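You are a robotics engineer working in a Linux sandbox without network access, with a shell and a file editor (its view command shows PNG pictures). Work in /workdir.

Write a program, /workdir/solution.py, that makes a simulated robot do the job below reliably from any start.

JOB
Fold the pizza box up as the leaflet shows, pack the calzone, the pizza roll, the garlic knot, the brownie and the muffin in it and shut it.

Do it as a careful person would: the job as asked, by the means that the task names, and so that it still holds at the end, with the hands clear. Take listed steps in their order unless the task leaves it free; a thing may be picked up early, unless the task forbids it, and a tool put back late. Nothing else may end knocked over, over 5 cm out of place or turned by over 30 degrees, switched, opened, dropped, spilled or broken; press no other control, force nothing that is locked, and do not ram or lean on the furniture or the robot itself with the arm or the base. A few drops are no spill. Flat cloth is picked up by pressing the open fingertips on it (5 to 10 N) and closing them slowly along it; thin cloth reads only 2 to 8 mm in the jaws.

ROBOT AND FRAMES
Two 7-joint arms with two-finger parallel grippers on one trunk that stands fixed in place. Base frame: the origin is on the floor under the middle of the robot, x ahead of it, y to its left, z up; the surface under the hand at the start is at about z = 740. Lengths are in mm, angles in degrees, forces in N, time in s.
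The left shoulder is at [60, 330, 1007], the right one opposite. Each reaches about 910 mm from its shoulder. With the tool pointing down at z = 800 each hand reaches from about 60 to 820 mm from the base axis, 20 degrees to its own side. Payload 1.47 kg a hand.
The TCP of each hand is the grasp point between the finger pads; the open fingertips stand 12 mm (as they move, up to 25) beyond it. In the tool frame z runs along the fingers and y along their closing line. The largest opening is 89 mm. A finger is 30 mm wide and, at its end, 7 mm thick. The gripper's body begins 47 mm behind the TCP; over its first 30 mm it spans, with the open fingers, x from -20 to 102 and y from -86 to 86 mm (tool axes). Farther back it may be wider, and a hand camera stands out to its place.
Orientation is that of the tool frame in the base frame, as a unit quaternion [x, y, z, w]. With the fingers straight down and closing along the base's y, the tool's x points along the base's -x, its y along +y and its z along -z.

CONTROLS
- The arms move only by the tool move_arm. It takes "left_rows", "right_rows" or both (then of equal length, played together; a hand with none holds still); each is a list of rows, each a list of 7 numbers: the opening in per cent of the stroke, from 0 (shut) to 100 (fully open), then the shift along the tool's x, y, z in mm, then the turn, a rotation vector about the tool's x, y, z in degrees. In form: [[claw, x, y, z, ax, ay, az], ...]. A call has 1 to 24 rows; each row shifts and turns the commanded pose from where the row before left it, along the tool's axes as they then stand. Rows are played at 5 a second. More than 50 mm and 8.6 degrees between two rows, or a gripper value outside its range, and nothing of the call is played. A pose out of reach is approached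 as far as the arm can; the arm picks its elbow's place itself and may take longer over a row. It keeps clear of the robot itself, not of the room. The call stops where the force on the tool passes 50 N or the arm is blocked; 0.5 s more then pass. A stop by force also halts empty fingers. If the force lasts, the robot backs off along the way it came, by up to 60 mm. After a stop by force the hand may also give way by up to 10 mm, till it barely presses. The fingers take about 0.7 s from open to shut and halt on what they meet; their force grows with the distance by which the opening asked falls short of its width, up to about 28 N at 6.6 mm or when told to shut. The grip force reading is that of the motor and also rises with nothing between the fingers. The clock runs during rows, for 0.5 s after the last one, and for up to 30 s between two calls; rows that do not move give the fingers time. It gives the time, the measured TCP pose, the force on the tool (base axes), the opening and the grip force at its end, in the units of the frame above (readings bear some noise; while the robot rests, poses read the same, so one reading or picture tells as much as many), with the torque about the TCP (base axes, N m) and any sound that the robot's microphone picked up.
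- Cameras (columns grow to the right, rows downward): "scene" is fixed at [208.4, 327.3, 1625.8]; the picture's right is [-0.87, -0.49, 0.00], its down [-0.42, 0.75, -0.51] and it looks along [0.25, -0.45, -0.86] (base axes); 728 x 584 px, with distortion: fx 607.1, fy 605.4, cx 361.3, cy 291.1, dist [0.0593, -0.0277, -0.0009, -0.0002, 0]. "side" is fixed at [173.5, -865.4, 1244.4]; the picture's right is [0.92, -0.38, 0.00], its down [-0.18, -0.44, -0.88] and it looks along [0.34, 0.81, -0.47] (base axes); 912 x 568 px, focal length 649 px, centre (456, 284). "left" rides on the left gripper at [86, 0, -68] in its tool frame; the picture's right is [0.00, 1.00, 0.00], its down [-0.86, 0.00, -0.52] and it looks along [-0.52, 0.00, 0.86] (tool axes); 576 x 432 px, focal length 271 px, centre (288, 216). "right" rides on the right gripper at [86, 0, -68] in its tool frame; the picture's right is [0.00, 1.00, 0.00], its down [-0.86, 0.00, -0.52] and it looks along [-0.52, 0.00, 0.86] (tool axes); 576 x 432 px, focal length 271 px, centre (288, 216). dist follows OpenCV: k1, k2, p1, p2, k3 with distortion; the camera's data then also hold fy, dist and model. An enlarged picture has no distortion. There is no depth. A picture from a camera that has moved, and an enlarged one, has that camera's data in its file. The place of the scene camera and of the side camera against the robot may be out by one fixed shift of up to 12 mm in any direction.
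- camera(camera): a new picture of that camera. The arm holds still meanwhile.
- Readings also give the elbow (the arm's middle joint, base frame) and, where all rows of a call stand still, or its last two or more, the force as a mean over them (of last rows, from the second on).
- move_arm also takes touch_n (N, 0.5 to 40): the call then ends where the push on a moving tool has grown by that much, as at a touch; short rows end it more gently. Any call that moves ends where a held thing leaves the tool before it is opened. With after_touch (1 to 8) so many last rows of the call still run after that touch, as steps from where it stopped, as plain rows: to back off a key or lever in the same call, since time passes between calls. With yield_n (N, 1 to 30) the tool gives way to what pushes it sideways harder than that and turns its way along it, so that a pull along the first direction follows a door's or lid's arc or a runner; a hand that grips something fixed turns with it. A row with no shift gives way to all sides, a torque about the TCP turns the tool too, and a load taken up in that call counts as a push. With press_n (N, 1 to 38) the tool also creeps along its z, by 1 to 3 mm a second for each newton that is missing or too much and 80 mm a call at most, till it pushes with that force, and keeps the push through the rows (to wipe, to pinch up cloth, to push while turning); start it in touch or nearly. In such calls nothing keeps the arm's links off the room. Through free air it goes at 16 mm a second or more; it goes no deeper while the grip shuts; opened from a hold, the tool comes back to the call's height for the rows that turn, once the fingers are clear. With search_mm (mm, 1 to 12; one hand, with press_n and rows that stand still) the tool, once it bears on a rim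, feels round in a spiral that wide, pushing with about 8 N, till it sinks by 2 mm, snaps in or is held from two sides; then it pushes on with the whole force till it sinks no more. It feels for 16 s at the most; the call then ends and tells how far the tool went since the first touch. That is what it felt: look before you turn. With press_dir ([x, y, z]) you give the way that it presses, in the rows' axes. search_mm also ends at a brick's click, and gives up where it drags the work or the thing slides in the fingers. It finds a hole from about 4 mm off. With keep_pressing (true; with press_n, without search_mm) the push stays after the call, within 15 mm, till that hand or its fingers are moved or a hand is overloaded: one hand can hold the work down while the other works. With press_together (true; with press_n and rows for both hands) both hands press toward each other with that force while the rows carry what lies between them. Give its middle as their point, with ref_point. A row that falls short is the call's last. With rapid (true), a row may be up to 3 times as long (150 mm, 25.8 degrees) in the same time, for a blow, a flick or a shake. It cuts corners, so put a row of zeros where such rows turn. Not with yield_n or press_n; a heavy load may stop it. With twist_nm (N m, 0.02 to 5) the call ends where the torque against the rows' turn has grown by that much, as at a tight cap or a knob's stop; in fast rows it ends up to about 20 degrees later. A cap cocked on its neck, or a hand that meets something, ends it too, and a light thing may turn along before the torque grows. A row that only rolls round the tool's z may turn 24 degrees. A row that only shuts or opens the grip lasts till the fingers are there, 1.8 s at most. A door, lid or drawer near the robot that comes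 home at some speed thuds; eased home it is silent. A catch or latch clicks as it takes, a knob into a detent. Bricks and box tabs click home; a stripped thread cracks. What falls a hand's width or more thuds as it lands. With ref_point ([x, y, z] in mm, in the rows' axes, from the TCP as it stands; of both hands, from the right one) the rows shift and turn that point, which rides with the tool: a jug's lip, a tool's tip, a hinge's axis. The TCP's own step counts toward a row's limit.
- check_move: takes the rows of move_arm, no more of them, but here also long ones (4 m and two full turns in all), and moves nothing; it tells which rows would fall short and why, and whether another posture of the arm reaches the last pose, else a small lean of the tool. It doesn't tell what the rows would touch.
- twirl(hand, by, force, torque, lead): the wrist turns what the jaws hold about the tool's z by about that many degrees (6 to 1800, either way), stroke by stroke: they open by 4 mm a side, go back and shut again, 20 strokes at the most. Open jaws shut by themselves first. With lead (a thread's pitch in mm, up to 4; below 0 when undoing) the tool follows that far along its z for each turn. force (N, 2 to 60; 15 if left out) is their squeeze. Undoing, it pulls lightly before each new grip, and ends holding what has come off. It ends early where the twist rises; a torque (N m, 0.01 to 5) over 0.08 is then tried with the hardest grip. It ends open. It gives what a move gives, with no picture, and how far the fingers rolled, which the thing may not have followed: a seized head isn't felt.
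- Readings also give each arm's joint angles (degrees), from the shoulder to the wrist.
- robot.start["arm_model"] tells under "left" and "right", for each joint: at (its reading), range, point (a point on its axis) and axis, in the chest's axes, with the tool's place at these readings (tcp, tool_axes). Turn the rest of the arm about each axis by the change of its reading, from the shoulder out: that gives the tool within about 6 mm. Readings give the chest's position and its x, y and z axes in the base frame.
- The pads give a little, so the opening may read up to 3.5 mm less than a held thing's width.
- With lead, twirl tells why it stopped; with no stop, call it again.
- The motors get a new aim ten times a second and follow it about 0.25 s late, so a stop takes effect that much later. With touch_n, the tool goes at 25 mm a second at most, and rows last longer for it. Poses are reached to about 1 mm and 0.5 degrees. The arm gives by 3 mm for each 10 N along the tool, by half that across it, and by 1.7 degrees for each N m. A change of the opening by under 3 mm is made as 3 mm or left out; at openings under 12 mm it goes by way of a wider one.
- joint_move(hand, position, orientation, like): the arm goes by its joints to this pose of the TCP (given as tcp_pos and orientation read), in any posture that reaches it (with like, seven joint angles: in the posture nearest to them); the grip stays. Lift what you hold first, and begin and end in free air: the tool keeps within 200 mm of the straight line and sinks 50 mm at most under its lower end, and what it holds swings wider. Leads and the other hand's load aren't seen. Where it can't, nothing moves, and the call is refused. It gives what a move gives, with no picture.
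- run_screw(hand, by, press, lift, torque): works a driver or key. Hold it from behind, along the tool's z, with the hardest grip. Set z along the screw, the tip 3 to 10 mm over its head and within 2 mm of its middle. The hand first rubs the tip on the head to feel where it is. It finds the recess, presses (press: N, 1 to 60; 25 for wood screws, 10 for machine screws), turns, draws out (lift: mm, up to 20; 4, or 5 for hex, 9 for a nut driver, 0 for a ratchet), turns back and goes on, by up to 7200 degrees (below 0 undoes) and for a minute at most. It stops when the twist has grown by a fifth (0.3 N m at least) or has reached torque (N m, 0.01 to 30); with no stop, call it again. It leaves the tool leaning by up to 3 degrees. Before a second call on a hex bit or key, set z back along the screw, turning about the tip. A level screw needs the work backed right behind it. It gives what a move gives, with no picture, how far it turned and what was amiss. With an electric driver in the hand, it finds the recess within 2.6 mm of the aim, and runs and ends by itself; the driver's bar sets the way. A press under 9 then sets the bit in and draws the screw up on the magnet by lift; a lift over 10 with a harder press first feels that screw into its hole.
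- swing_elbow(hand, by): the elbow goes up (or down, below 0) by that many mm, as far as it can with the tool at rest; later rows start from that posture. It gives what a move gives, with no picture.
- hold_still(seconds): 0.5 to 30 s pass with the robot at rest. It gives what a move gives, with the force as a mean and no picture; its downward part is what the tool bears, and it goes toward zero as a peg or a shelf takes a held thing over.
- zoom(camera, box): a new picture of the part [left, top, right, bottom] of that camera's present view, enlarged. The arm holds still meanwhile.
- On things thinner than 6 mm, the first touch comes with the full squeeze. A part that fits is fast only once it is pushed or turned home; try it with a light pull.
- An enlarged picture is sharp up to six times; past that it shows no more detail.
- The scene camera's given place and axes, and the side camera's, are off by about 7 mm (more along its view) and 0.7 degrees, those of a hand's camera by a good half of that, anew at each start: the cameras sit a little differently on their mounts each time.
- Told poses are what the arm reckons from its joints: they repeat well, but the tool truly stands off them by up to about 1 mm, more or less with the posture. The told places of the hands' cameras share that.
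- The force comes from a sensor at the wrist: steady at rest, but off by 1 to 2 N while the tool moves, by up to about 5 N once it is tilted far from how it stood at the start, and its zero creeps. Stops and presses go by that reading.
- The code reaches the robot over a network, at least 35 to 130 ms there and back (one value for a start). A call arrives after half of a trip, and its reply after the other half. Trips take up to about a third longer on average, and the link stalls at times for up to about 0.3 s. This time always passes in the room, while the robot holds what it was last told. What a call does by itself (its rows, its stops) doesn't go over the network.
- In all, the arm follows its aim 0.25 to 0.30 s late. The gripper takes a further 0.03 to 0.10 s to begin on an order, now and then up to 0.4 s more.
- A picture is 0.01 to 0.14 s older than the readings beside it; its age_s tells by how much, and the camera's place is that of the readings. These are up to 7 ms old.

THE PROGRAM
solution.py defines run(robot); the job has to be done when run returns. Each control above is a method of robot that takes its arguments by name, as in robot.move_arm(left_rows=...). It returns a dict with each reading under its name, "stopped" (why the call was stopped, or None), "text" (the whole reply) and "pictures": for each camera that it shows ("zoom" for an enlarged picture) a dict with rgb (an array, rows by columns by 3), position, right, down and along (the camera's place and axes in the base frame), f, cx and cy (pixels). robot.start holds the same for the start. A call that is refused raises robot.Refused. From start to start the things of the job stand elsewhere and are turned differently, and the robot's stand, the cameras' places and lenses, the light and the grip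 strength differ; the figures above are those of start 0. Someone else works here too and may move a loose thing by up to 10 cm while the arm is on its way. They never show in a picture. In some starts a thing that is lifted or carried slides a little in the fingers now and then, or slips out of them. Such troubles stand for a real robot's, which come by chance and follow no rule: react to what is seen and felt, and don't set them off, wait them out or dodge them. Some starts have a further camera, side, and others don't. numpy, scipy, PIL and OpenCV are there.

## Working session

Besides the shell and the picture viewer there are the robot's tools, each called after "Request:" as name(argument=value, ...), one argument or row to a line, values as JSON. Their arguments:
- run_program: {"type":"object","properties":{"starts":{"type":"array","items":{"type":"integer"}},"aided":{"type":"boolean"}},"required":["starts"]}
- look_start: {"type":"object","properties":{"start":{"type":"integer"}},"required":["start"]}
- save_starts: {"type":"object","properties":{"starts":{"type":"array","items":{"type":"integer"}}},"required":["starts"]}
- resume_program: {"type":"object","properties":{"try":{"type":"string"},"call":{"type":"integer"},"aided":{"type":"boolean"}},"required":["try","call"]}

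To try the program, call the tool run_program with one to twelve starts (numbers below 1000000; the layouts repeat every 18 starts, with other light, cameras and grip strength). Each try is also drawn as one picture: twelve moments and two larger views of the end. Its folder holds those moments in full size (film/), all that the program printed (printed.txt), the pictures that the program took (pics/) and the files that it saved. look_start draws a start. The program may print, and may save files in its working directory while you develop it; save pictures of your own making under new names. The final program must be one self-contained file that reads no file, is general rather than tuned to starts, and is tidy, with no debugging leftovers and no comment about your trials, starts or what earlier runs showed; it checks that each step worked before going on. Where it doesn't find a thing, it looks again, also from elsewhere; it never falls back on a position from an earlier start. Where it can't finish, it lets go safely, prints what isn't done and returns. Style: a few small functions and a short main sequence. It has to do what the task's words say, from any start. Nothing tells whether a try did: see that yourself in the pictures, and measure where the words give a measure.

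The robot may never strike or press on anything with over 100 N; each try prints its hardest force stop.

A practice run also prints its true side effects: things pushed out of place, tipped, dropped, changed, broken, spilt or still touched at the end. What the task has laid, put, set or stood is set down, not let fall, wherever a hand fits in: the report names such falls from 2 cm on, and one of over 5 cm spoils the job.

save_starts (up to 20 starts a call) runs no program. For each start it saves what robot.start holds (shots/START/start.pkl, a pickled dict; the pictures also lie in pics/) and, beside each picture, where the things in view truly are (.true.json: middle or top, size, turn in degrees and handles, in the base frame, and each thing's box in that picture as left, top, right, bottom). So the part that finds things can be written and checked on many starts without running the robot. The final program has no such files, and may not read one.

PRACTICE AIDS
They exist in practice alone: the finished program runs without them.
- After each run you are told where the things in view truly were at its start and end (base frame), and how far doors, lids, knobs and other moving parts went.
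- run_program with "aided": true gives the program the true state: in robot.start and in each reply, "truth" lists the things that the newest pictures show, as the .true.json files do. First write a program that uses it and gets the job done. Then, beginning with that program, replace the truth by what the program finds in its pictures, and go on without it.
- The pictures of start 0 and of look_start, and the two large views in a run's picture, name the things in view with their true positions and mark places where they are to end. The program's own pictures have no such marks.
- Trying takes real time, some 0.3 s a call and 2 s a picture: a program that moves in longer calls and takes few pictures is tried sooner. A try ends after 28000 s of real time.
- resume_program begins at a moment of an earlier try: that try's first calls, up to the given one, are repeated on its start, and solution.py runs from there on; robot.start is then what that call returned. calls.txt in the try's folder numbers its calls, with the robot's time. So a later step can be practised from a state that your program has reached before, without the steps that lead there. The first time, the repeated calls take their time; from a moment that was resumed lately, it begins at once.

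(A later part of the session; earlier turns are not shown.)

```bash
cd /workdir && ls && wc -l src/*.py && cat src/d_lid.py src/f_shut.py
```

```text
grip.py
k1.py
k2.py
k3.py
kin.py
lg.sh
mk.py
mont.py
old
pics
runs
shots
solution.py
src
src_045
src_048
start0
t.py
tools.py
v
zm.sh
  171 src/a_rig.py
  120 src/b_see.py
  111 src/b_spot.py
  300 src/c_fold.py
  147 src/d_lid.py
   93 src/e_food.py
   52 src/f_shut.py
   81 src/z_dev.py
 1075 total


# ---------------------------------------------------------------- the lid

FOR_FAR_WING, FOR_NEAR_WING, FOR_SHUTTING = Box((410, -95), 5), Box((445, -105), 16), Box((440, -75), -3)
REST = 38


class Lid:
    """The lid's frame for given angles of the back wall and of the lid: u, along the lid, into its inner face."""

    def __init__(self, box, back, lid=0):
        cos, sin = cos_sin(back)
        self.hinge = box.at(0, -94 - 43 * cos, 1.5 + 43 * sin)
        self.axes = box.axes @ rot(X, -back - lid) @ np.diag([1, -1, 1])

    def at(self, u, along, inward):
        return self.hinge + self.axes @ [u, along, inward]

    def pose(self, point, approach, closing, claw):
        """A pose from vectors in the lid's frame; the fingers point along approach, tool y along closing."""
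        z, y = self.axes @ approach, self.axes @ closing
        return tip_pose(self.at(*point), np.column_stack([np.cross(y, z), y, z]), claw)

    def on_wing(self, side, angle, claw=0, back=0):
        """The grip on the front end of a wing folded by that angle, or that much short of it."""
        cos, sin = cos_sin(angle)
        out, normal = np.array([side * cos, 0, sin]), np.array([-side * sin, 0, cos])
        approach = -0.94 * Y - 0.342 * out
        return self.pose(side * 84.5 * X + 142 * Y + 21 * out - back * approach, approach, -normal, claw)

    def on_flap(self, angle, claw=0, back=0):
        cos, sin = cos_sin(angle)
        out = np.array([0, cos, sin])
        return self.pose(178 * Y + (15 + back) * out, -out, np.array([0, sin, -cos]), claw)

    def astride(self, outer, inner):
        """The pose over the lid's front end with the ends of the two pads at these (along, inward) points."""
        span = np.r_[0, np.subtract(inner, outer)]
        opening = np.linalg.norm(span)
        return self.pose(np.r_[0, outer] + span / 2, np.cross(X, span) / opening, -span / opening, opening / MM_PER_CLAW)


def on_front(box, claw=0, z=9):
    return Edge(box, "left", Y, 180).pose(90.5, z, claw, finger=0)


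def take_front_wall(arms, eye):
    hover(arms, "left", on_front(eye.box, 30), 80)
    arms.pinch("left", on_front(eye.box), "the front wall", 7, 12)


def raise_back_wall(arms, eye):
    """Tips the box up so that the right hand gets round the lid's far wing, and swings the lid upright by it."""
    VIEW[0] = 'right'  # DEV
    eye.find_box(RIM, -20, 10, 180)
    take_front_wall(arms, eye)
    box = eye.box = FOR_FAR_WING
    tipped = [Box(box.centre, box.yaw, tilt) for tilt in (25, 17, 8, 0)]
    lid = Lid(tipped[0], -2.2, -1.4)
    hover(arms, "right", lid.on_wing(1, 0, 50, 70), 220)
    arms.work("left", on_front(box), on_front(tipped[0]), step=15)
    log(arms, 'tilted', hand='left', box=box, pic=True)  # DEV
    arms.work("right", lid.on_wing(1, 0, 50), step=20)
    arms.pinch("right", lid.on_wing(1, 0), "the far wing")
    log(arms, 'grip', hand='right', box=box, pic=True)  # DEV
    arms.move({"left": [on_front(b) for b in tipped[1:]],
               "right": [Lid(b, a).on_wing(1, 0) for b, a in zip(tipped[1:], (8, 20, 32))]}, 15)
    log(arms, 'flat', hand='right', box=box, pic=True)  # DEV
    arms.work("right", *[Lid(box, a).on_wing(1, 0) for a in (42, 52, 61, 70, 79, 88)], step=20)
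    log(arms, 'up', hand='right', box=box, pic=True)  # DEV


def fold_wing(arms, box, side, back):
    lid = Lid(box, back)
    arms.work("right", *[lid.on_wing(side, a) for a in range(15, 106, 15)])
    log(arms, 'rolled', hand='right', box=box, pic=True)  # DEV
    arms.call("hold_still", seconds=6)
    arms.work("right", *[Lid(box, b).on_wing(side, a) for a, b in np.linspace((105, back), (60, REST), 5)[1:]], step=20)
    log(arms, 'back', hand='right', box=box, pic=True)  # DEV
    lid = Lid(box, REST)
    arms.work("right", lid.on_wing(side, 60, 25))
    arms.work("right", lid.on_wing(side, 60, 25, 80), step=25)
    log(arms, 'free', hand='right', box=box, pic=True)  # DEV


def fold_far_wing(arms, eye):
    fold_wing(arms, eye.box, 1, 88)


def fold_near_wing(arms, eye):
    VIEW[0] = 'right'  # DEV
    box = eye.box = FOR_NEAR_WING
    lid = Lid(box, REST)
    arms.move({"left": [on_front(box)], "right": [lid.on_wing(-1, 0, 80, 90)]})
    arms.travel("right", lid.on_wing(-1, 0, 80, 90))
    log(arms, 'before', hand='right', box=box, pic=True)  # DEV
    arms.work("right", lid.on_wing(-1, 0, 80), step=25)
    arms.pinch("right", lid.on_wing(-1, 0), "the near wing")
    log(arms, 'grip', hand='right', box=box, pic=True)  # DEV
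    arms.work("right", *[Lid(box, a).on_wing(-1, 0) for a in (48, 58, 68)], step=20)
    fold_wing(arms, box, -1, 68)


def fold_flap(arms, eye):
    VIEW[0] = 'right'  # DEV
    box = eye.box
    lid = Lid(box, REST)
    arms.travel("right", lid.on_flap(0, 80, 70))
    log(arms, 'before', hand='right', box=box, pic=True)  # DEV
    arms.work("right", lid.on_flap(0, 80), step=25)
    arms.pinch("right", lid.on_flap(0), "the flap")
    log(arms, 'grip', hand='right', box=box, pic=True)  # DEV
    arms.work("right", *[Lid(box, b).on_flap(a) for a, b in np.linspace((0, REST), (120, 15), 9)[1:]])
    log(arms, 'bent', hand='right', box=box, pic=True)  # DEV
    arms.call("hold_still", seconds=4)
    arms.work("right", *[Lid(box, b).on_flap(a) for a, b in np.linspace((120, 15), (68, REST), 4)[1:]], step=20)
    arms.work("right", lid.on_flap(68, 30))
    arms.work("right", lid.on_flap(68, 30, 50), step=25)
    log(arms, 'free', hand='right', box=box, pic=True)  # DEV


def tuck_flap(arms, eye):
    """Backs the lid with one finger while the other folds the flap right over, and starts the lid's hinge."""
    VIEW[0] = 'side'; VIEW[1] = (0, -100, 100); VIEW[2] = 500  # DEV
    take_front_wall(arms, eye)
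    box = eye.box = FOR_SHUTTING
    arms.work("left", on_front(box))
    lid = Lid(box, 27)
    arms.jump("right", *lid.astride((250, -25), (250, 55))[:2])
    arms.travel("right", lid.astride((235, -25), (235, 55)))
    arms.work("right", lid.astride((160, -25), (160, 55)), step=20)
    log(arms, 'astride', hand='right', box=box, pic=False)  # DEV
    arms.work("right", *[Lid(box, back).astride((160, -1.5), (160, 68)) for back in range(30, 81, 10)], step=20)
    log(arms, 'lifted', hand='right', box=box, pic=False)  # DEV
    lid = Lid(box, 80)
    way = [(166, (205, 55)), (168, (199, 25)), (166, (180, 27)), (160, (164, 22)), (150, (150, 14)), (143, (143, 10.5))]
    arms.work("right", *[lid.astride((along, -1.5), inner) for along, inner in way[:2]], step=10)
    log(arms, 'poised', hand='right', box=box, pic=False)  # DEV
    arms.work("right", *[lid.astride((along, -1.5), inner) for along, inner in way[2:]], step=6)
    log(arms, 'pinched', hand='right', box=box, pic=False)  # DEV
    arms.work("right", Lid(box, 88).astride((143, -1.5), (143, 10.5)))
    arms.work("left", on_front(box, 30))
    hover(arms, "left", (box.at(-140, 250, 150), *arms.aim["left"][1:]))
    arms.work("right", *[Lid(box, 88, a).astride((143, -1.5), (143, 10.5)) for a in range(10, 41, 10)], step=15)
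    log(arms, 'hinge', hand='right', box=box, pic=True)  # DEV
    arms.call("hold_still", seconds=6)


# ---------------------------------------------------------------- shutting

def at_wing(box, hand, lid, out, lift=0):
    """The pose with a fingertip's corner that far out beside the hand's wing; the other left finger lies on the lid."""
    side, lid = SIDE[hand], Lid(box, 88, lid)
    axes = box.axes @ rot(X, 22 * side) @ rot(Y, 22 * side) @ join([0, 0, 50 if hand == "left" else -180])
    claw = (22.5 + lift) / (axes[:, 1] @ lid.axes[:, 2]) / MM_PER_CLAW if hand == "left" else 0
    return tip_pose(lid.at(side * out, 120, 21) + 15 * axes[:, 0], axes, claw, 1)


def guide_wings(arms, eye):
    """Pushes both wings in and leads the lid down by them until they are inside the side walls."""
    VIEW[0] = 'side'; VIEW[1] = (0, -50, 80); VIEW[2] = 450  # DEV
    box = eye.box
    def both(*way, step):
        return arms.move({h: [at_wing(box, h, *place) for place in way] for h in HANDS}, step)
    arms.travel("left", at_wing(box, "left", 40, 180, 10))
    arms.work("left", at_wing(box, "left", 40, 104, 10), at_wing(box, "left", 40, 104))
    log(arms, 'holds', hand='left', box=box, pic=True)  # DEV
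    lid = Lid(box, 88, 40)
    arms.work("right", lid.astride((143, -12), (143, 50)), lid.astride((185, -20), (205, 45)), step=20)
    log(arms, 'free', hand='left', box=box, pic=True)  # DEV
    hover(arms, "right", at_wing(box, "right", 40, 122), 260)
    log(arms, 'beside', hand='right', box=box, pic=True)  # DEV
    both((40, 102), (40, 78), step=6)
    log(arms, 'in', hand='right', box=box, pic=True)  # DEV
    for way in ([(50, 78), (60, 78)], [(68, 78), (75, 78)]):
        both(*way, step=8)
        log(arms, 'arc', hand='right', box=box, pic=True)  # DEV
    both((75, 95), step=8)
    log(arms, 'out', hand='right', box=box, pic=True)  # DEV
    arms.work("right", at_wing(box, "right", 75, 125))
    arms.travel("right", arms.shifted("right", box.axes @ [0, -100, 100]))
    rise(arms, "left", 130)
    log(arms, 'free', hand='left', box=box, pic=True)  # DEV


def press_lid(arms, eye):
    box = eye.box
    VIEW[0] = 'side'; VIEW[1] = (0, -50, 80); VIEW[2] = 450  # DEV
    axes = box.axes @ join([0, 0, 0])
    hover(arms, "left", tip_pose(box.at(0, 50, 110), axes, 0), 130)
    for z in (60, 44):
        arms.work("left", tip_pose(box.at(0, 50, z), axes, 0), step=4)
        log(arms, 'press', hand='left', box=box, pic=True)  # DEV
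    arms.call("hold_still", seconds=6)
    rise(arms, "left", 150)
    log(arms, 'free', hand='left', box=box, pic=True)  # DEV
    arms.call("hold_still", seconds=10)
    log(arms, 'free', hand='left', box=box, pic=True)  # DEV
```

View /workdir/v/a.png

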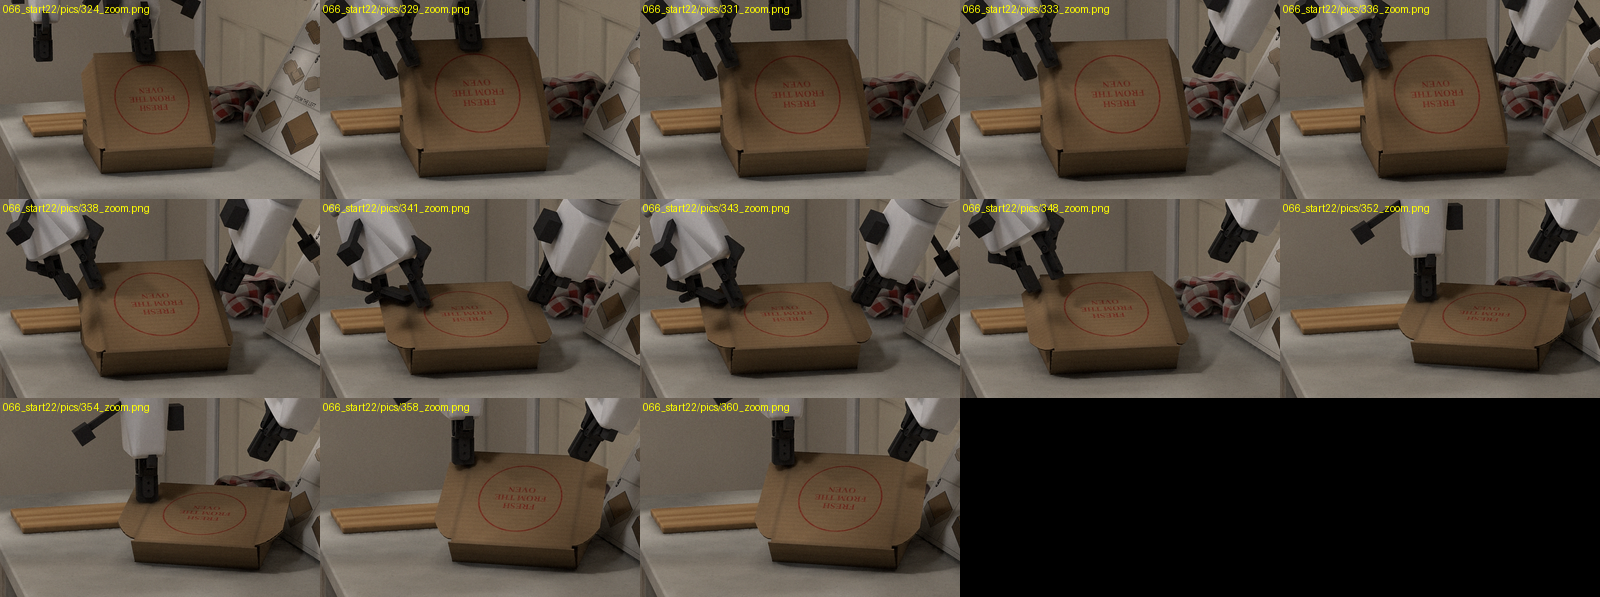

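```bash
cd /workdir && cat lg.sh; cat src/z_dev.py; ./lg.sh 066 | tail -50 | cut -c1-260
```

```text
#!/bin/bash
# lg.sh run [from-pattern]: compact log(s)
for d in runs/$(printf %03d $1)_*; do echo "## $d"; sed -n "/${2:-.}/,\$p" $d/log.txt | python3 -c "
import sys,re
t=sys.stdin.read()
t=re.sub(r'\n     \(',' (',t); t=re.sub(r'\.0(?=[,\])])','',t); t=re.sub(r' +',' ',t).replace('[ ','[').replace(' ]',']')
t=re.sub(r' [lr]b?[be]e=\d+','',t) if '$3'!='all' else t
print(t.rstrip())"; done


# DEV harness
import json
np.set_printoptions(precision=1, suppress=True, linewidth=200)
CAMS = {}
import builtins
def print(*a):
    with open('log.txt', 'a') as f: builtins.print(*a, file=f)
    if str(a[0]).startswith(('FAILED', 'Not done', 'Done')) or str(a[1:2]) == "('end',)": builtins.print(*a)
def truth(r, name):
    for t in r.get('truth', []):
        if t['name'] == name: return t
def snap(arms, cam, P, mm=300, tag=''):
    if cam in HANDS: r = arms.robot.zoom(camera=cam, box=[0, 0, 576, 432]); return tell(r, tag)
    if cam not in CAMS: CAMS[cam] = arms.robot.start['pictures'].get(cam) or arms.robot.camera(camera=cam)['pictures'][cam]
    p = CAMS[cam]; H, W = p['rgb'].shape[:2]; d = np.asarray(P, float) - p['position']; z = d @ np.array(p['along'])
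    c = np.array([p['cx'] + p['f'] * (d @ np.array(p['right'])) / z, p['cy'] + p['f'] * (d @ np.array(p['down'])) / z])
    w = min(mm * p['f'] / np.linalg.norm(d) / 2, W / 2); h = w * H / W
    c = np.clip(c, [w, h], [W - w, H - h])
    r = arms.robot.zoom(camera=cam, box=[int(c[0] - w), int(c[1] - h), int(c[0] + w), int(c[1] + h)])
    return tell(r, tag)
def tell(r, tag):
    b = truth(r, 'pizza box')
    sh = lambda n: ''.join(x[0] for x in n[10:].split()) if ' ' in n[10:] else n[10:]
    print('   ', tag, b and (b['centre'], b['yaw'], b['tilt']), ' '.join('%s=%.0f' % (sh(t['name']), t['now']) for t in r.get('truth', []) if 'now' in t and abs(t['now']) > 1.5))
    B = Box(b['centre'], b['yaw'] % 360 - 180) if b else FOR_FAR_WING
    LIDLOG and print('       ', ' '.join('%s%s' % (sh(t['name']), np.round(B.local(t['centre'])).astype(int)) for t in r.get('truth', []) if t['name'][10:] in ('lid', 'lid flap', 'back wall', 'left lid wing', 'right lid wing')))
    return r
LIDLOG = False
VIEW = ['side', (0, 0, 20), 400]
def log(arms, tag, edge=None, pic=False, hand=None, box=None):
    h = hand or edge.hand; box = box or edge.box; o = OTHER[h]
    print(tag, 'p', box.local(arms.pose(h)[0]), 'e', box.axes.T @ (arms.pose(h)[0] - arms.aim[h][0]), 'F', box.axes.T @ arms.force(h), 'w', arms.width(h), 'O', box.axes.T @ arms.force(o))
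    if pic and PICS: snap(arms, VIEW[0], box.at(*VIEW[1]), VIEW[2])
def note(eye, tag, pose, share, mount=''):
    b = truth(eye.arms.now, 'pizza box')
    print('   ', tag, pose, 'share %.2f' % share, mount, b and ('err', pose - np.r_[b['centre'][:2], b['yaw'] % 360 - 180]))
def note_foods(eye, seen, foods, view, middle, span, level):
    out = []
    for f in foods:
        t = truth(eye.arms.now, f.name); s = seen.get(f.name)
        if s: out.append('%s %.2f %s%s' % (f.name[-4:], s.score, np.round(s.place - t['centre'][:2]) if t else ('at', s.place), ' %d' % ((s.yaw - t['yaw'] + 45) % 90 - 45) if t and f.shape is not ROUND else ''))
        elif t: out.append(f.name[-4:] + ' --')
    print('    foods', eye.arms.robot.n, ' | '.join(out))
    keep('foods', eye, view, foods=[f.name for f in foods], middle=middle, span=span, level=level)
def keep(tag, eye, view, **more):
    import pickle
    pickle.dump(dict(picture=view.picture, mount=eye.mount, grey=eye.grey, box=np.r_[eye.box.centre[:2], eye.box.yaw], truth=eye.arms.now.get('truth', []), **more), open('%s_%03d.pkl' % (tag, eye.arms.robot.n), 'wb'))
class Count:
    def __init__(s, robot, n): s.r = robot; s.n = n; s.start = robot.start; s.Refused = robot.Refused
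    def __getattr__(s, k):
        f = getattr(s.r, k)
        def g(**kw):
            s.n += 1; r = f(**kw)
            if r.get('stopped') and 'touch_n' not in kw: print('STOPPED', r['stopped'])
            t = r.get('text', '')
            for w in ('click', 'thud', 'crack', 'tear'):
                if w in t: print('SOUND', [l for l in t.split('\n') if w in l]); break
            return r
        return g
def mark(arms, eye, name):
    st = {'n': arms.robot.n, 't': arms.now['clock'], 'aim': {h: [np.round(a[0], 3).tolist(), np.round(a[1], 6).tolist(), a[2]] for h, a in arms.aim.items()},
          'mount': list(map(float, eye.mount)), 'grey': list(map(float, eye.grey)), 'box': eye.box and [*map(float, eye.box.centre[:2]), float(eye.box.yaw)]}
    open('state_%s.json' % name, 'w').write(json.dumps(st))
    print('==', name, 'call', arms.robot.n, 't', arms.now['clock'])
def run(robot):
    STATE = STATES and min(STATES, key=lambda s: abs(s.get('t', 0) - robot.start['clock']) * ('t' in s) + sum(np.linalg.norm(np.subtract(s['aim'][h][0], robot.start[h + '_tcp_pos'])) for h in HANDS))
    if STATE: print('state', STATE['n'], STATE['box'])
    arms = Arms(Count(robot, STATE['n'] if STATE else 0)); eye = Eye(arms)
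    if STATE:
        arms.aim = {h: (np.array(a[0]), Rotation.from_matrix(a[1]).as_matrix(), a[2]) for h, a in STATE['aim'].items()}
        eye.mount, eye.grey, eye.box = np.array(STATE['mount']), np.array(STATE['grey']), STATE['box'] and Box(STATE['box'], STATE['box'][2])
    for name in STEPS:
        mark(arms, eye, name)
        try: globals()[name](arms, eye)
        except Failed as e: print('FAILED', name, e); return
        except Exception:
            import traceback; print('FAILED', name, traceback.format_exc()[-700:]); return
        finally: tell(arms.robot.camera(camera='side' if 'side' in robot.start['pictures'] else 'scene'), 'after')
    mark(arms, eye, 'end')
## runs/054_start22
state 94 [431.1183214438985, -157.7641974585754, -4.869130237225696]
== raise_front_wall call 94 t 167.1
arc -0.8 p [0.4 157.8 24.1] e [0.4 7.9 -0.3] F [-0.6 11.8 5.5] w 56.9 O [0.1 -2.5 16.4]
arc 9.8 p [-0.3 156. 34.7] e [-0.3 7.7 -2.4] F [0.8 10.7 0.8] w 55.9 O [-0.8 -4.8 17.1]
arc 23.2 p [0.1 151.8 48.1] e [0.1 7.1 -1.4] F [-0.3 10. 1.9] w 55.9 O [-0.8 -5.3 17.3]
arc 35.5 p [0.2 145.9 60.4] e [0.2 7. -0.7] F [-0.3 9.6 2.5] w 55.9 O [-0.9 -5.2 17.]
arc 46.7 p [-0.3 131.5 71.6] e [-0.3 0.2 -0.1] F [0.2 -0.3 0.] w 53.2 O [-0.8 -4.8 17.]
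pried p [-0.1 165.5 62.4] e [-0.1 -0.2 0.6] F [-0. -0.7 0.] w 53.2 O [-1.1 -5. 17.2] ([431, -159, 741], 176, 0) wt=9 rs=79 lfe=82 rfe=81
under p [0.2 141.3 17.6] e [0.2 6.1 -0.9] F [-0.4 8.1 1.] w 88.8 O [-0.8 -4.7 17.] ([431, -159, 741], 176, 0) wt=8 lfe=82 rfe=81 rs=79
up p [0.8 98.2 98.8] e [0.8 1. 1.4] F [0.7 1.9 1.1] w 43.9 O [-0.7 -4.6 16.8] ([431, -159, 741], 176, 0) iw=7 wt=25 fw=65 lfe=82 rfe=83 rs=78
grip p [0.5 114.9 79.9] e [0.5 -0.9 2.] F [-0.1 1. 1.7] w 2.9 O [-0.7 -4.3 16.7] ([431, -159, 741], 175, 0) iw=5 wt=21 fw=63 lfe=82 rfe=82 rs=77
low p [1.5 160.5 42.1] e [1.5 0.8 3.4] F [-0. 2.7 4.1] w 3.1 O [-0.6 -4.8 16.4] ([431, -160, 741], 175, 0) iw=12 wt=30 fw=12 lfe=82 rfe=81 rs=77
turn [-0. 2.9 -8.8] p [1.6 161.8 32.9] e [1.6 1.4 4.4] F [-0.8 4.4 5.] w 3.1 O [-0.7 -4.7 16.7] ([431, -160, 741], 175, 0) iw=16 wt=37 lfe=82 rfe=81 rs=77
turn [-0. 5.6 -10.1] p [1.3 162.4 31.7] e [1.3 -1.3 8.5] F [-4.8 3.7 13.8] w 3.1 O [-0.5 -4.5 16.2] ([432, -160, 741], 175, 0) iw=18 wt=35 lfe=82 rfe=81 rs=77
turn [-0. 6.6 -11.] p [1.5 160.5 32.6] e [1.5 -3.9 9.7] F [-3.2 -0.6 14.6] w 3.1 O [-0.8 -5.2 16.6] ([432, -160, 741], 175, 0) iw=29 wt=29 lfe=82 rfe=81 rs=77
turn [-0. 7.3 -11.8] p [1.8 155.8 34.8] e [1.8 -4.9 11.1] F [-2.9 -1.4 15.2] w 3.1 O [-0.3 -3.9 16.1] ([432, -159, 741], 175, 0) iw=42 wt=26 lfe=82 rfe=81 rs=77
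turn [-0. 8.1 -11.4] p [1.8 147.9 36.3] e [1.8 -5.7 12.1] F [-4.4 -0.9 18.] w 3.1 O [-0. -3.1 15.6] ([432, -159, 741], 175, 0) iw=63 wt=21 lfe=82 rfe=81 rs=77
turn [-0. 8.5 -11.3] p [2.2 139.5 35.6] e [2.2 -6.8 11.4] F [-2.9 -2.1 17.1] w 3.1 O [0. -2.6 15.7] ([432, -159, 741], 175, 0) iw=80 wt=19 lfe=82 rfe=81 rs=77
turn [-0. 8.2 -11.1] p [1.9 131.3 33.1] e [1.9 -7.5 11.3] F [-1.5 -3.7 17.5] w 2.9 O [0. -2.7 15.7] ([432, -159, 741], 175, 0) iw=98 wt=16 lfe=82 rfe=81 rs=77
lift p [0.7 116.6 68.4] e [0.7 0.5 0.6] F [1.6 2.3 0.4] w 3.1 O [-0.4 -1.9 15.9] ([431, -158, 741], 176, 0) iw=50 wt=17 fw=46 lfe=82 rfe=81 rs=77
free p [-0.1 121.8 65.6] e [-0.1 0. -0.1] F [-0. 0.3 0.4] w 30.8 O [-0.6 -2. 15.9] ([431, -158, 741], 176, 0) iw=59 wt=17 fw=19 lfe=82 rfe=81 rs=77
 after ([431, -158, 741], 176, 0) iw=59 wt=17 fw=19 lfe=82 rfe=81 rs=77
== roll_front_wall call 134 t 219.0
before p [0. 177.4 46.] e [0. -0.1 0.6] F [-0.2 -0.8 -0.1] w 18.8 O [-0.8 -1.6 16.1] ([431, -158, 741], 176, 0) iw=57 wt=16 fw=18 rs=77 lfe=82 rfe=81
roll p [0.6 156.6 47.3] e [0.6 0.3 1.3] F [-1.2 2. 0.8] w 16.1 O [-0.6 -1.8 15.4] ([431, -158, 741], 176, 0) wt=23 iw=75 fw=29 lfe=82 rfe=81 rs=77
roll p [0.2 140. 51.4] e [0.2 -0.1 0.4] F [-0.8 1.4 0.] w 26.8 O [-0.8 -2.2 15.9] ([431, -158, 741], 176, 0) wt=22 iw=74 fw=45 lfe=82 rfe=81 rs=77
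roll p [0.5 121.5 61.1] e [0.5 2.5 -0.] F [-0.7 3.6 -1.1] w 42.0 O [-0.4 -1.9 15.6] ([431, -158, 741], 176, 0) wt=18 iw=65 fw=61 lfe=82 rfe=81 rs=77
roll p [0.6 109.4 63.4] e [0.6 1.9 0.5] F [-0.1 2.7 0.5] w 45.1 O [-0.4 -1.9 15.7] ([431, -158, 741], 176, 0) wt=17 iw=57 fw=80 lfe=86 rfe=87 rs=77
roll p [-0.3 97.4 63.1] e [-0.3 0.4 -0.1] F [-0.9 1.2 -0.9] w 45.6 O [-0.2 -1.8 15.6] ([431, -158, 741], 176, 0) wt=19 iw=66 fw=82 lfe=87 rfe=87 rs=77
roll p [0.5 85.9 62.5] e [0.5 -1.7 3.6] F [-1.4 0.3 3.8] w 43.2 O [-0.2 -1.3 15.7] ([431, -158, 741], 176, 0) wt=18 iw=75 fw=92 lfe=98 rfe=96 rs=78
roll p [0.7 79.8 62.9] e [0.7 -2.9 12.] F [-7.4 5. 19.7] w 43.2 O [0. -1.6 14.9] ([431, -158, 741], 176, 0) iw=88 wt=12 fw=91 lfe=96 rfe=94 rs=78
roll p [1. 78.2 54.6] e [1. -2.3 14.6] F [-8. 6.4 23.2] w 42.0 O [-0.2 -1.8 15.6] ([431, -158, 741], 176, 0) iw=101 wt=18 fw=91 lfe=92 rfe=92 rs=81
roll p [1.4 77.2 46.2] e [1.4 -2.8 16.] F [-8.6 6.4 26.6] w 43.2 O [0.1 -1.6 14.7] ([431, -158, 741], 176, 0) iw=106 wt=26 fw=91 lfe=92 rfe=92 rs=83
roll p [1.7 81.4 44.1] e [1.7 -2.8 14.3] F [-6.9 5.5 22.9] w 32.4 O [-0.1 -2.2 15.] ([431, -158, 741], 176, 0) iw=109 wt=35 fw=91 lfe=92 rfe=92 rs=84
roll p [3.1 84.9 38.3] e [3.1 -2.3 8.3] F [-0.6 1.1 11.5] w 24.8 O [-0.3 -2.2 15.6] ([431, -158, 741], 176, 0) iw=114 wt=40 fw=89 lfe=90 rfe=90 rs=86
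roll p [2.8 87.9 35.2] e [2.8 -2.1 5.1] F [1.4 -0.3 5.4] w 19.2 O [-0.3 -1.6 15.5] ([431, -158, 741], 176, 0) iw=119 wt=46 fw=90 lfe=90 rfe=90 rs=86
pinch p [2.8 92. 32.9] e [2.8 2. 2.8] F [1.7 3.9 4.1] w 9.6 O [-0. -1.8 15.2] ([431, -158, 741], 176, 0) iw=122 fw=91 wt=57 lfe=90 rfe=90 rs=87
seat p [0.6 80.5 68.5] e [0.6 -6.5 10.1] F [-2.7 -4.5 13.6] w 0.0 O [0.3 -0.3 14.5] ([431, -158, 741], 176, 0) iw=91 wt=30 fw=70 lfe=90 rfe=88 rs=88
 after ([431, -158, 741], 176, 0) iw=78 wt=29 fw=57 lfe=82 rfe=81 rs=80
== end call 168 t 246.7
```

```bash
cd /workdir && diff src_045/d_lid.py src/d_lid.py | tail -120; ./lg.sh 045 | tail -32 | cut -c1-260
```

```text
5,6c5
< SPOT, SPOT_YAW = np.array([425.0, -110.0]), 12
< SHUT, SHUT_YAW = np.array([440.0, -75.0]), -3
---
> FOR_FAR_WING, FOR_NEAR_WING, FOR_SHUTTING = Box((410, -95), 5), Box((445, -105), 16), Box((440, -75), -3)
49c48,54
< def raise_back_wall(arms, box):
---
> def take_front_wall(arms, eye):
>     hover(arms, "left", on_front(eye.box, 30), 80)
>     arms.pinch("left", on_front(eye.box), "the front wall", 7, 12)
> 
> 
> def raise_back_wall(arms, eye):
>     """Tips the box up so that the right hand gets round the lid's far wing, and swings the lid upright by it."""
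51,58c56,63
<     step_aside(arms, box, "right")
<     hover(arms, "left", on_front(box, 30), 80)
<     arms.work("left", on_front(box))
<     box = Box(SPOT, SPOT_YAW, 25)
<     lid = Lid(box, -2.2, -1.4)
<     hover(arms, "right", lid.on_wing(1, 0, 50, 90), 260)
<     arms.work("left", on_front(Box(SPOT, SPOT_YAW)), on_front(box), step=15)
<     log(arms, 'tilted', hand='left', box=Box(SPOT, SPOT_YAW), pic=True)  # DEV
---
>     eye.find_box(RIM, -20, 10, 180)
>     take_front_wall(arms, eye)
>     box = eye.box = FOR_FAR_WING
>     tipped = [Box(box.centre, box.yaw, tilt) for tilt in (25, 17, 8, 0)]
>     lid = Lid(tipped[0], -2.2, -1.4)
>     hover(arms, "right", lid.on_wing(1, 0, 50, 70), 220)
>     arms.work("left", on_front(box), on_front(tipped[0]), step=15)
>     log(arms, 'tilted', hand='left', box=box, pic=True)  # DEV
60,64c65,68
<     arms.work("right", lid.on_wing(1, 0))
<     log(arms, 'grip', hand='right', box=Box(SPOT, SPOT_YAW), pic=True)  # DEV
<     boxes = [Box(SPOT, SPOT_YAW, tilt) for tilt in (17, 8, 0)]
<     arms.move({"left": [on_front(b) for b in boxes], "right": [Lid(b, a).on_wing(1, 0) for b, a in zip(boxes, (8, 20, 32))]}, 15)
<     box = boxes[-1]
---
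>     arms.pinch("right", lid.on_wing(1, 0), "the far wing")
>     log(arms, 'grip', hand='right', box=box, pic=True)  # DEV
>     arms.move({"left": [on_front(b) for b in tipped[1:]],
>                "right": [Lid(b, a).on_wing(1, 0) for b, a in zip(tipped[1:], (8, 20, 32))]}, 15)
83,84c87,88
< def fold_far_wing(arms, box):
<     fold_wing(arms, Box(SPOT, SPOT_YAW), 1, 88)
---
> def fold_far_wing(arms, eye):
>     fold_wing(arms, eye.box, 1, 88)
87c91
< def fold_near_wing(arms, box):
---
> def fold_near_wing(arms, eye):
89c93
<     box = Box(SPOT, SPOT_YAW)
---
>     box = eye.box = FOR_NEAR_WING
90a95
>     arms.move({"left": [on_front(box)], "right": [lid.on_wing(-1, 0, 80, 90)]})
94c99
<     arms.work("right", lid.on_wing(-1, 0))
---
>     arms.pinch("right", lid.on_wing(-1, 0), "the near wing")
100c105
< def fold_flap(arms, box):
---
> def fold_flap(arms, eye):
102c107
<     box = Box(SPOT, SPOT_YAW)
---
>     box = eye.box
107c112
<     arms.work("right", lid.on_flap(0))
---
>     arms.pinch("right", lid.on_flap(0), "the flap")
118c123
< def tuck_flap(arms, box):
---
> def tuck_flap(arms, eye):
121,124c126,127
<     box = Box(SPOT, SPOT_YAW)
<     hover(arms, "left", on_front(box, 30), 80)
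<     arms.work("left", on_front(box))
<     box = Box(SHUT, SHUT_YAW)
---
>     take_front_wall(arms, eye)
>     box = eye.box = FOR_SHUTTING
141c144
<     hover(arms, "left", (box.at(-90, 280, 150), *arms.aim["left"][1:]))
---
>     hover(arms, "left", (box.at(-140, 250, 150), *arms.aim["left"][1:]))
## runs/037_start16
sed: can't read runs/037_start16/log.txt: No such file or directory
```

```bash
cd /workdir && cat src/a_rig.py src/b_see.py
```

```text
"""Folds a pizza box from its flat blank, packs five pieces of food and shuts the lid."""
import re
from collections import namedtuple

import cv2
import numpy as np
from scipy import ndimage, optimize
from scipy.spatial.transform import Rotation

X, Y, Z = np.eye(3)
DOWN = np.diag([-1.0, 1.0, -1.0])
HANDS = ("left", "right")
SHOULDER = {"left": np.array([60.0, 330.0]), "right": np.array([60.0, -330.0])}
MID_YAW = {"left": 130, "right": -120}
MM_PER_CLAW = 0.887
TABLE = 740.0


class Failed(Exception):
    """A step could not be done."""


# ---------------------------------------------------------------- arms

def rot(axis, degrees):
    return Rotation.from_rotvec(np.asarray(axis, float) * degrees, degrees=True).as_matrix()


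def cos_sin(degrees):
    return np.cos(np.radians(degrees)), np.sin(np.radians(degrees))


def join(angles):
    """Tool axes from [swing about x, swing about y, yaw], all zero when pointing down."""
    return rot([angles[0], angles[1], 0], 1) @ rot(Z, angles[2]) @ DOWN


def split(axes, near_yaw):
    """The inverse of join, with the yaw nearest to near_yaw."""
    normal = np.cross(-Z, axes[:, 2])
    size = np.linalg.norm(normal)
    swing = normal / max(size, 1e-12) * np.degrees(np.arctan2(size, -axes[2, 2]))
    flat = rot(swing, -1) @ axes @ DOWN
    yaw = np.degrees(np.arctan2(flat[1, 0], flat[0, 0]))
    return np.r_[swing[:2], (yaw - near_yaw + 180) % 360 - 180 + near_yaw]


def tip_pose(point, axes, claw, finger=0):
    """Pose that puts the fingertips' middle (finger 0) or one pad's end (finger +-1, along tool y) at point."""
    beyond = np.interp(claw, [0, 12, 25, 50, 75, 100], [24.4, 25.1, 25.0, 23.5, 19.5, 12.2])
    return np.asarray(point) - axes @ [0, finger * claw * MM_PER_CLAW / 2, beyond], axes, claw


class Arms:
    """Moves the hands through poses (position, axes, claw) given in the base frame."""

    def __init__(self, robot):
        self.robot = robot
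        self.now, self.clicks = dict(robot.start), 0
        self.aim = {h: (*self.pose(h), min(100.0, self.width(h) / MM_PER_CLAW)) for h in HANDS}

    def call(self, name, **arguments):
        reply = getattr(self.robot, name)(**arguments)
        self.now.update(reply)
        self.clicks += bool(re.search("heard:.*click", reply["text"]))
        return reply

    def pose(self, hand):
        axes = Rotation.from_quat(self.now[hand + "_orientation"]).as_matrix()
        return np.array(self.now[hand + "_tcp_pos"], float), axes

    def force(self, hand):
        return np.array(self.now[hand + "_ft_force"], float)

    def width(self, hand):
        return self.now[hand + "_gripper_width"]

    def sync(self, hand):
        self.aim[hand] = (*self.pose(hand), self.aim[hand][2])

    def row_ends(self, ways, step, turn):
        """Cuts the ways into rows, the same number for each hand."""
        ends = {h: [self.aim[h]] for h in ways}
        for goals in zip(*ways.values()):
            legs, count = {}, 1
            for hand, (position, axes, claw) in zip(ways, goals):
                here = ends[hand][-1]
                first, last = split(here[1], MID_YAW[hand]), split(axes, MID_YAW[hand])
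                if abs(last[2] - first[2]) > 335:
                    last = split(axes, first[2])
                legs[hand] = np.r_[here[0], first, here[2]], np.r_[position, last, claw]
                change = np.abs(legs[hand][1] - legs[hand][0])
                rows = max(np.linalg.norm(change[:3]) / step, (np.hypot(*change[3:5]) + change[5]) / turn)
                count = max(count, int(np.ceil(rows - 1e-6)))
            for hand, (first, last) in legs.items():
                ends[hand] += [(s[:3], join(s[3:6]), s[6]) for s in np.linspace(first, last, count + 1)[1:]]
        return ends

    def move(self, ways, step=30, turn=8, carrying=False, **options):
        """Plays one way (a list of poses) per hand; returns why it was stopped, or None."""
        ends, begin = self.row_ends(ways, step, turn), 0
        while begin < len(ends[next(iter(ways))]) - 1:
            parts = {h: [self.aim[h], *poses[begin + 1:begin + 25]] for h, poses in ends.items()}
            rows = {h + "_rows": [row(a, b) for a, b in zip(p, p[1:])] for h, p in parts.items()}
            stopped = self.call("move_arm", **rows, **options)["stopped"]
            self.aim.update({h: poses[-1] for h, poses in parts.items()})
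            if not stopped:
                begin += 24
                continue
            at = int((re.findall(r"row (\d+)", stopped) or [1])[0])
            ends.update({h: [self.aim[h]] * (len(ends[next(iter(ways))])) for h in HANDS if h not in ends})
            self.aim.update({h: (*self.pose(h), ends[h][begin + at][2]) for h in HANDS})
            if carrying or "left the tool" not in stopped:
                return stopped
            begin += max(0, at - 2)
        return None

    def work(self, hand, *poses, step=12):
        """A move in touch with the work."""
        stopped = self.move({hand: poses}, step)
        if stopped:
            raise Failed(f"the {hand} hand was stopped: {stopped}")

    def travel(self, hand, *poses, step=40):
        """A move through free air that is checked for having arrived."""
        for _ in range(3):
            self.work(hand, *poses, step=step)
            (position, axes), goal = self.pose(hand), poses[-1]
            turn_left = np.degrees(Rotation.from_matrix(axes.T @ goal[1]).magnitude())
            if np.linalg.norm(position - goal[0]) < 3.5 and turn_left < 1.5:
                return
            print('SHORT', hand, position - goal[0], turn_left, self.now[hand + '_joint angles'])  # DEV
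            self.sync(hand)
            poses = [goal]
        raise Failed(f"the {hand} hand does not reach {np.round(goal[0])}")

    def pinch(self, hand, pose, what, least=1.5, most=7):
        """Shuts the hand at that pose and checks by the opening that it holds card."""
        self.work(hand, pose)
        if not least < self.width(hand) < most:
            raise Failed(f"the {hand} hand did not get hold of {what} ({self.width(hand)} mm)")

    def shifted(self, hand, by=(0, 0, 0), claw=None):
        position, axes, now = self.aim[hand]
        return position + by, axes, now if claw is None else claw

    def touch(self, hand, by, newtons=2):
        """Moves by at most that much and tells whether something was touched."""
        return bool(self.move({hand: [self.shifted(hand, by)]}, step=4, touch_n=newtons))

    def jump(self, hand, position, axes):
        """Goes there by the joints, the left elbow up and the right one out, so that the arms clear each other."""
        reach = np.asarray(position)[:2] - SHOULDER[hand]
        azimuth, yaw = np.degrees(np.arctan2(reach[1], reach[0])), split(axes, MID_YAW[hand])[2]
        if hand == "left":
            like = [-azimuth, 0, 0, 110, 0, 70, yaw - azimuth - 180]
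        else:
            like = [azimuth - 66, 59, 74, 118, -67, 63, azimuth - yaw - 137]
        try:
            self.call("joint_move", hand=hand, position=[float(x) for x in position],
                      orientation=Rotation.from_matrix(axes).as_quat().tolist(),
                      like=np.clip(like, -170, 170).tolist())
            self.sync(hand)
        except self.robot.Refused:
            print('   jump refused', hand, position)  # DEV
            self.travel(hand, (np.array(position, float), axes, self.aim[hand][2]))


def row(start, end):
    turn = Rotation.from_matrix(start[1].T @ end[1]).as_rotvec(degrees=True)
    return [float(x) for x in (end[2], *start[1].T @ (end[0] - start[0]), *turn)]


# ---------------------------------------------------------------- seeing the box

class Box:
    """The box's frame: u points away from the robot, v to the front wall, z up from the table."""

    def __init__(self, centre, yaw, tilt=0):
        """With a tilt, the box is tipped up on its front edge."""
        self.yaw, self.axes = yaw, rot(Z, yaw) @ rot(X, -tilt)
        self.centre = np.array([*centre[:2], TABLE]) + (rot(Z, yaw) - self.axes) @ (95.5 * Y)

    def at(self, u, v, z):
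        return self.centre + self.axes @ [u, v, z]

    def local(self, point):
        return self.axes.T @ (np.asarray(point) - self.centre)

    def clearance(self, place):
        """How far the place (x, y) lies outside the walls."""
        return np.max(np.abs(self.local([*place, TABLE])[:2]) - [91, 96])


def outline(z, *segments):
    """Pairs of a point (u, v, z) and its outward normal along these edges of the far half and their mirror images."""
    half = []
    for u0, v0, u1, v1 in segments:
        length = np.hypot(u1 - u0, v1 - v0)
        normal = (v0 - v1) / length, (u1 - u0) / length, 0
        half += [(point, normal) for point in np.linspace((u0, v0, z), (u1, v1, z), int(length / 7) + 1)]
    return np.r_[half, np.multiply(half, [-1, 1, 1])]


BLANK = outline(2, (4, 183, 27, 183), (36, 186, 59, 186), (68, 183, 78, 183), (81.8, 179, 84.1, 150),
                (95, 145.5, 115, 145.5), (119, 143, 126.7, 128.5), (128, 122, 128, 96), (130, 87, 130, -87),
                (128, -96, 128, -117), (126.7, -123.3, 119, -140), (117.5, -188, 117.5, -290),
                (77, -318, 67.5, -345), (62, -348, 4, -348))
NEAR_HALF = BLANK[BLANK[:, 0, 0] < 89]
RIM = outline(45, (4, 96, 82, 96), (90.5, 86, 90.5, -80))


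class View:
    """A picture from a hand's camera; mount is the camera's error of place (mm) and turn (degrees)."""

    def __init__(self, picture, mount):
        told = np.column_stack([picture[name] for name in ("right", "down", "along")])
        self.position, self.axes = picture["position"] + told @ mount[:3], told @ rot(mount[3:], 1)
        self.picture = picture

    def pixels(self, points):
        seen = (points - self.position) @ self.axes
        middle = np.array([self.picture["cx"], self.picture["cy"]]) - 0.5
        return seen[..., :2] / np.maximum(seen[..., 2:], 1) * self.picture["f"] + middle

    def sample(self, field, points):
        """The values of a picture-sized field at these points in the room; NaN outside the picture."""
        columns, rows = np.moveaxis(self.pixels(points), -1, 0)
        return ndimage.map_coordinates(field, [rows, columns], order=1, cval=np.nan)

    def tints(self, points):
        """log(red / green) and log(green / blue) at these points, which do not change with the light's strength."""
        logs = np.log(cv2.GaussianBlur(self.picture["rgb"].astype(np.float32), (0, 0), 1.0) + 4)
        return np.stack([self.sample(logs[..., i] - logs[..., i + 1], points) for i in (0, 1)], -1)

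    def brownness(self):
        """High on card, low on the table, NaN on the black fingers."""
        red, _, blue = cv2.GaussianBlur(self.picture["rgb"].astype(np.float32), (0, 0), 0.8).transpose(2, 0, 1)
        return np.where(red > 0.3 * np.median(red), (red - blue) / (red + blue + 10), np.nan)


def placed(pose, points):
    """Points of the box's frame in the room, for the box's pose (x, y, yaw)."""
    return points @ rot(Z, pose[2]).T + [pose[0], pose[1], TABLE]


def rough_pose(view, shape, guess, span):
    """The pose within span (mm, degrees) of the guess with most brown inside the outline and least outside."""
    field, (points, normals) = view.brownness(), shape[::2].swapaxes(0, 1)
    steps = np.arange(-span[0], span[0] + 1, 7)
    shifts = np.stack(np.meshgrid(steps, steps, [0]), -1).reshape(-1, 1, 3)
    best = []
    for yaw in guess[2] + np.arange(-span[1], span[1] + 1, 3):
        inside, outside = (view.sample(field, placed((*guess[:2], yaw), points + by * normals) + shifts)
                           for by in (-8, 8))
        scores = np.nansum(np.clip(inside - outside, -0.15, 0.15), axis=1)
        best.append((scores.max(), *(guess[:2] + shifts[scores.argmax(), 0, :2]), yaw))
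    return np.array(max(best)[1:])


def edge_points(view, shape, pose, reach):
    """The outline's points with an edge of card within reach, that edge's pixels, and the normals there per mm."""
    points, normals = shape.swapaxes(0, 1)
    offsets = np.arange(-reach - 2, reach + 2.01, 0.25)
    profiles = view.sample(view.brownness(), placed(pose, points[:, None] + offsets[:, None] * normals[:, None]))
    falls = np.nan_to_num(profiles[:, :-16] - profiles[:, 16:])
    weights = np.maximum(falls - 0.6 * falls.max(axis=1, keepdims=True), 0) + 1e-9
    offset = weights @ offsets[8:-8] / weights.sum(axis=1)
    good = (falls.max(axis=1) > 0.09) & np.isfinite(profiles).all(axis=1)
    found, aside, beyond = (view.pixels(placed(pose, points + offset[:, None] * normals + by))[good]
                            for by in (0, np.cross(Z, normals), normals))
    across = (aside - found)[:, ::-1] * [1, -1]
    return points[good], found, across / np.sum(across * (beyond - found), axis=1, keepdims=True)


def fit_pose(pictures, shape, pose, mount, calibrate):
    """Fits the outline to the pictures' edges. Gives the pose, the mount and the least share of it that was seen."""
    def misses(values):
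        return [np.sum((View(picture, mount + values[3:]).pixels(placed(values[:3], points)) - found) * across, axis=1)
                for picture, (points, found, across) in zip(pictures, edges)]

    def costs(values):
        return np.r_[reach / 5 * np.arctan(np.concatenate(misses(values)) * 5 / reach), values[3:] * stiffness]

    stiffness = np.array([0.6, 0.6, 0.25, 10, 10, 20]) if calibrate else 100
    values = np.r_[pose, np.zeros(6)]
    for reach in (16, 8, 4):
        edges = [edge_points(View(picture, mount + values[3:]), shape, values[:3], reach) for picture in pictures]
        values = optimize.least_squares(costs, values).x
    share = min(np.sum(np.abs(miss) < 1.5) for miss in misses(values)) / len(shape)
    return values[:3], mount + values[3:], share
```

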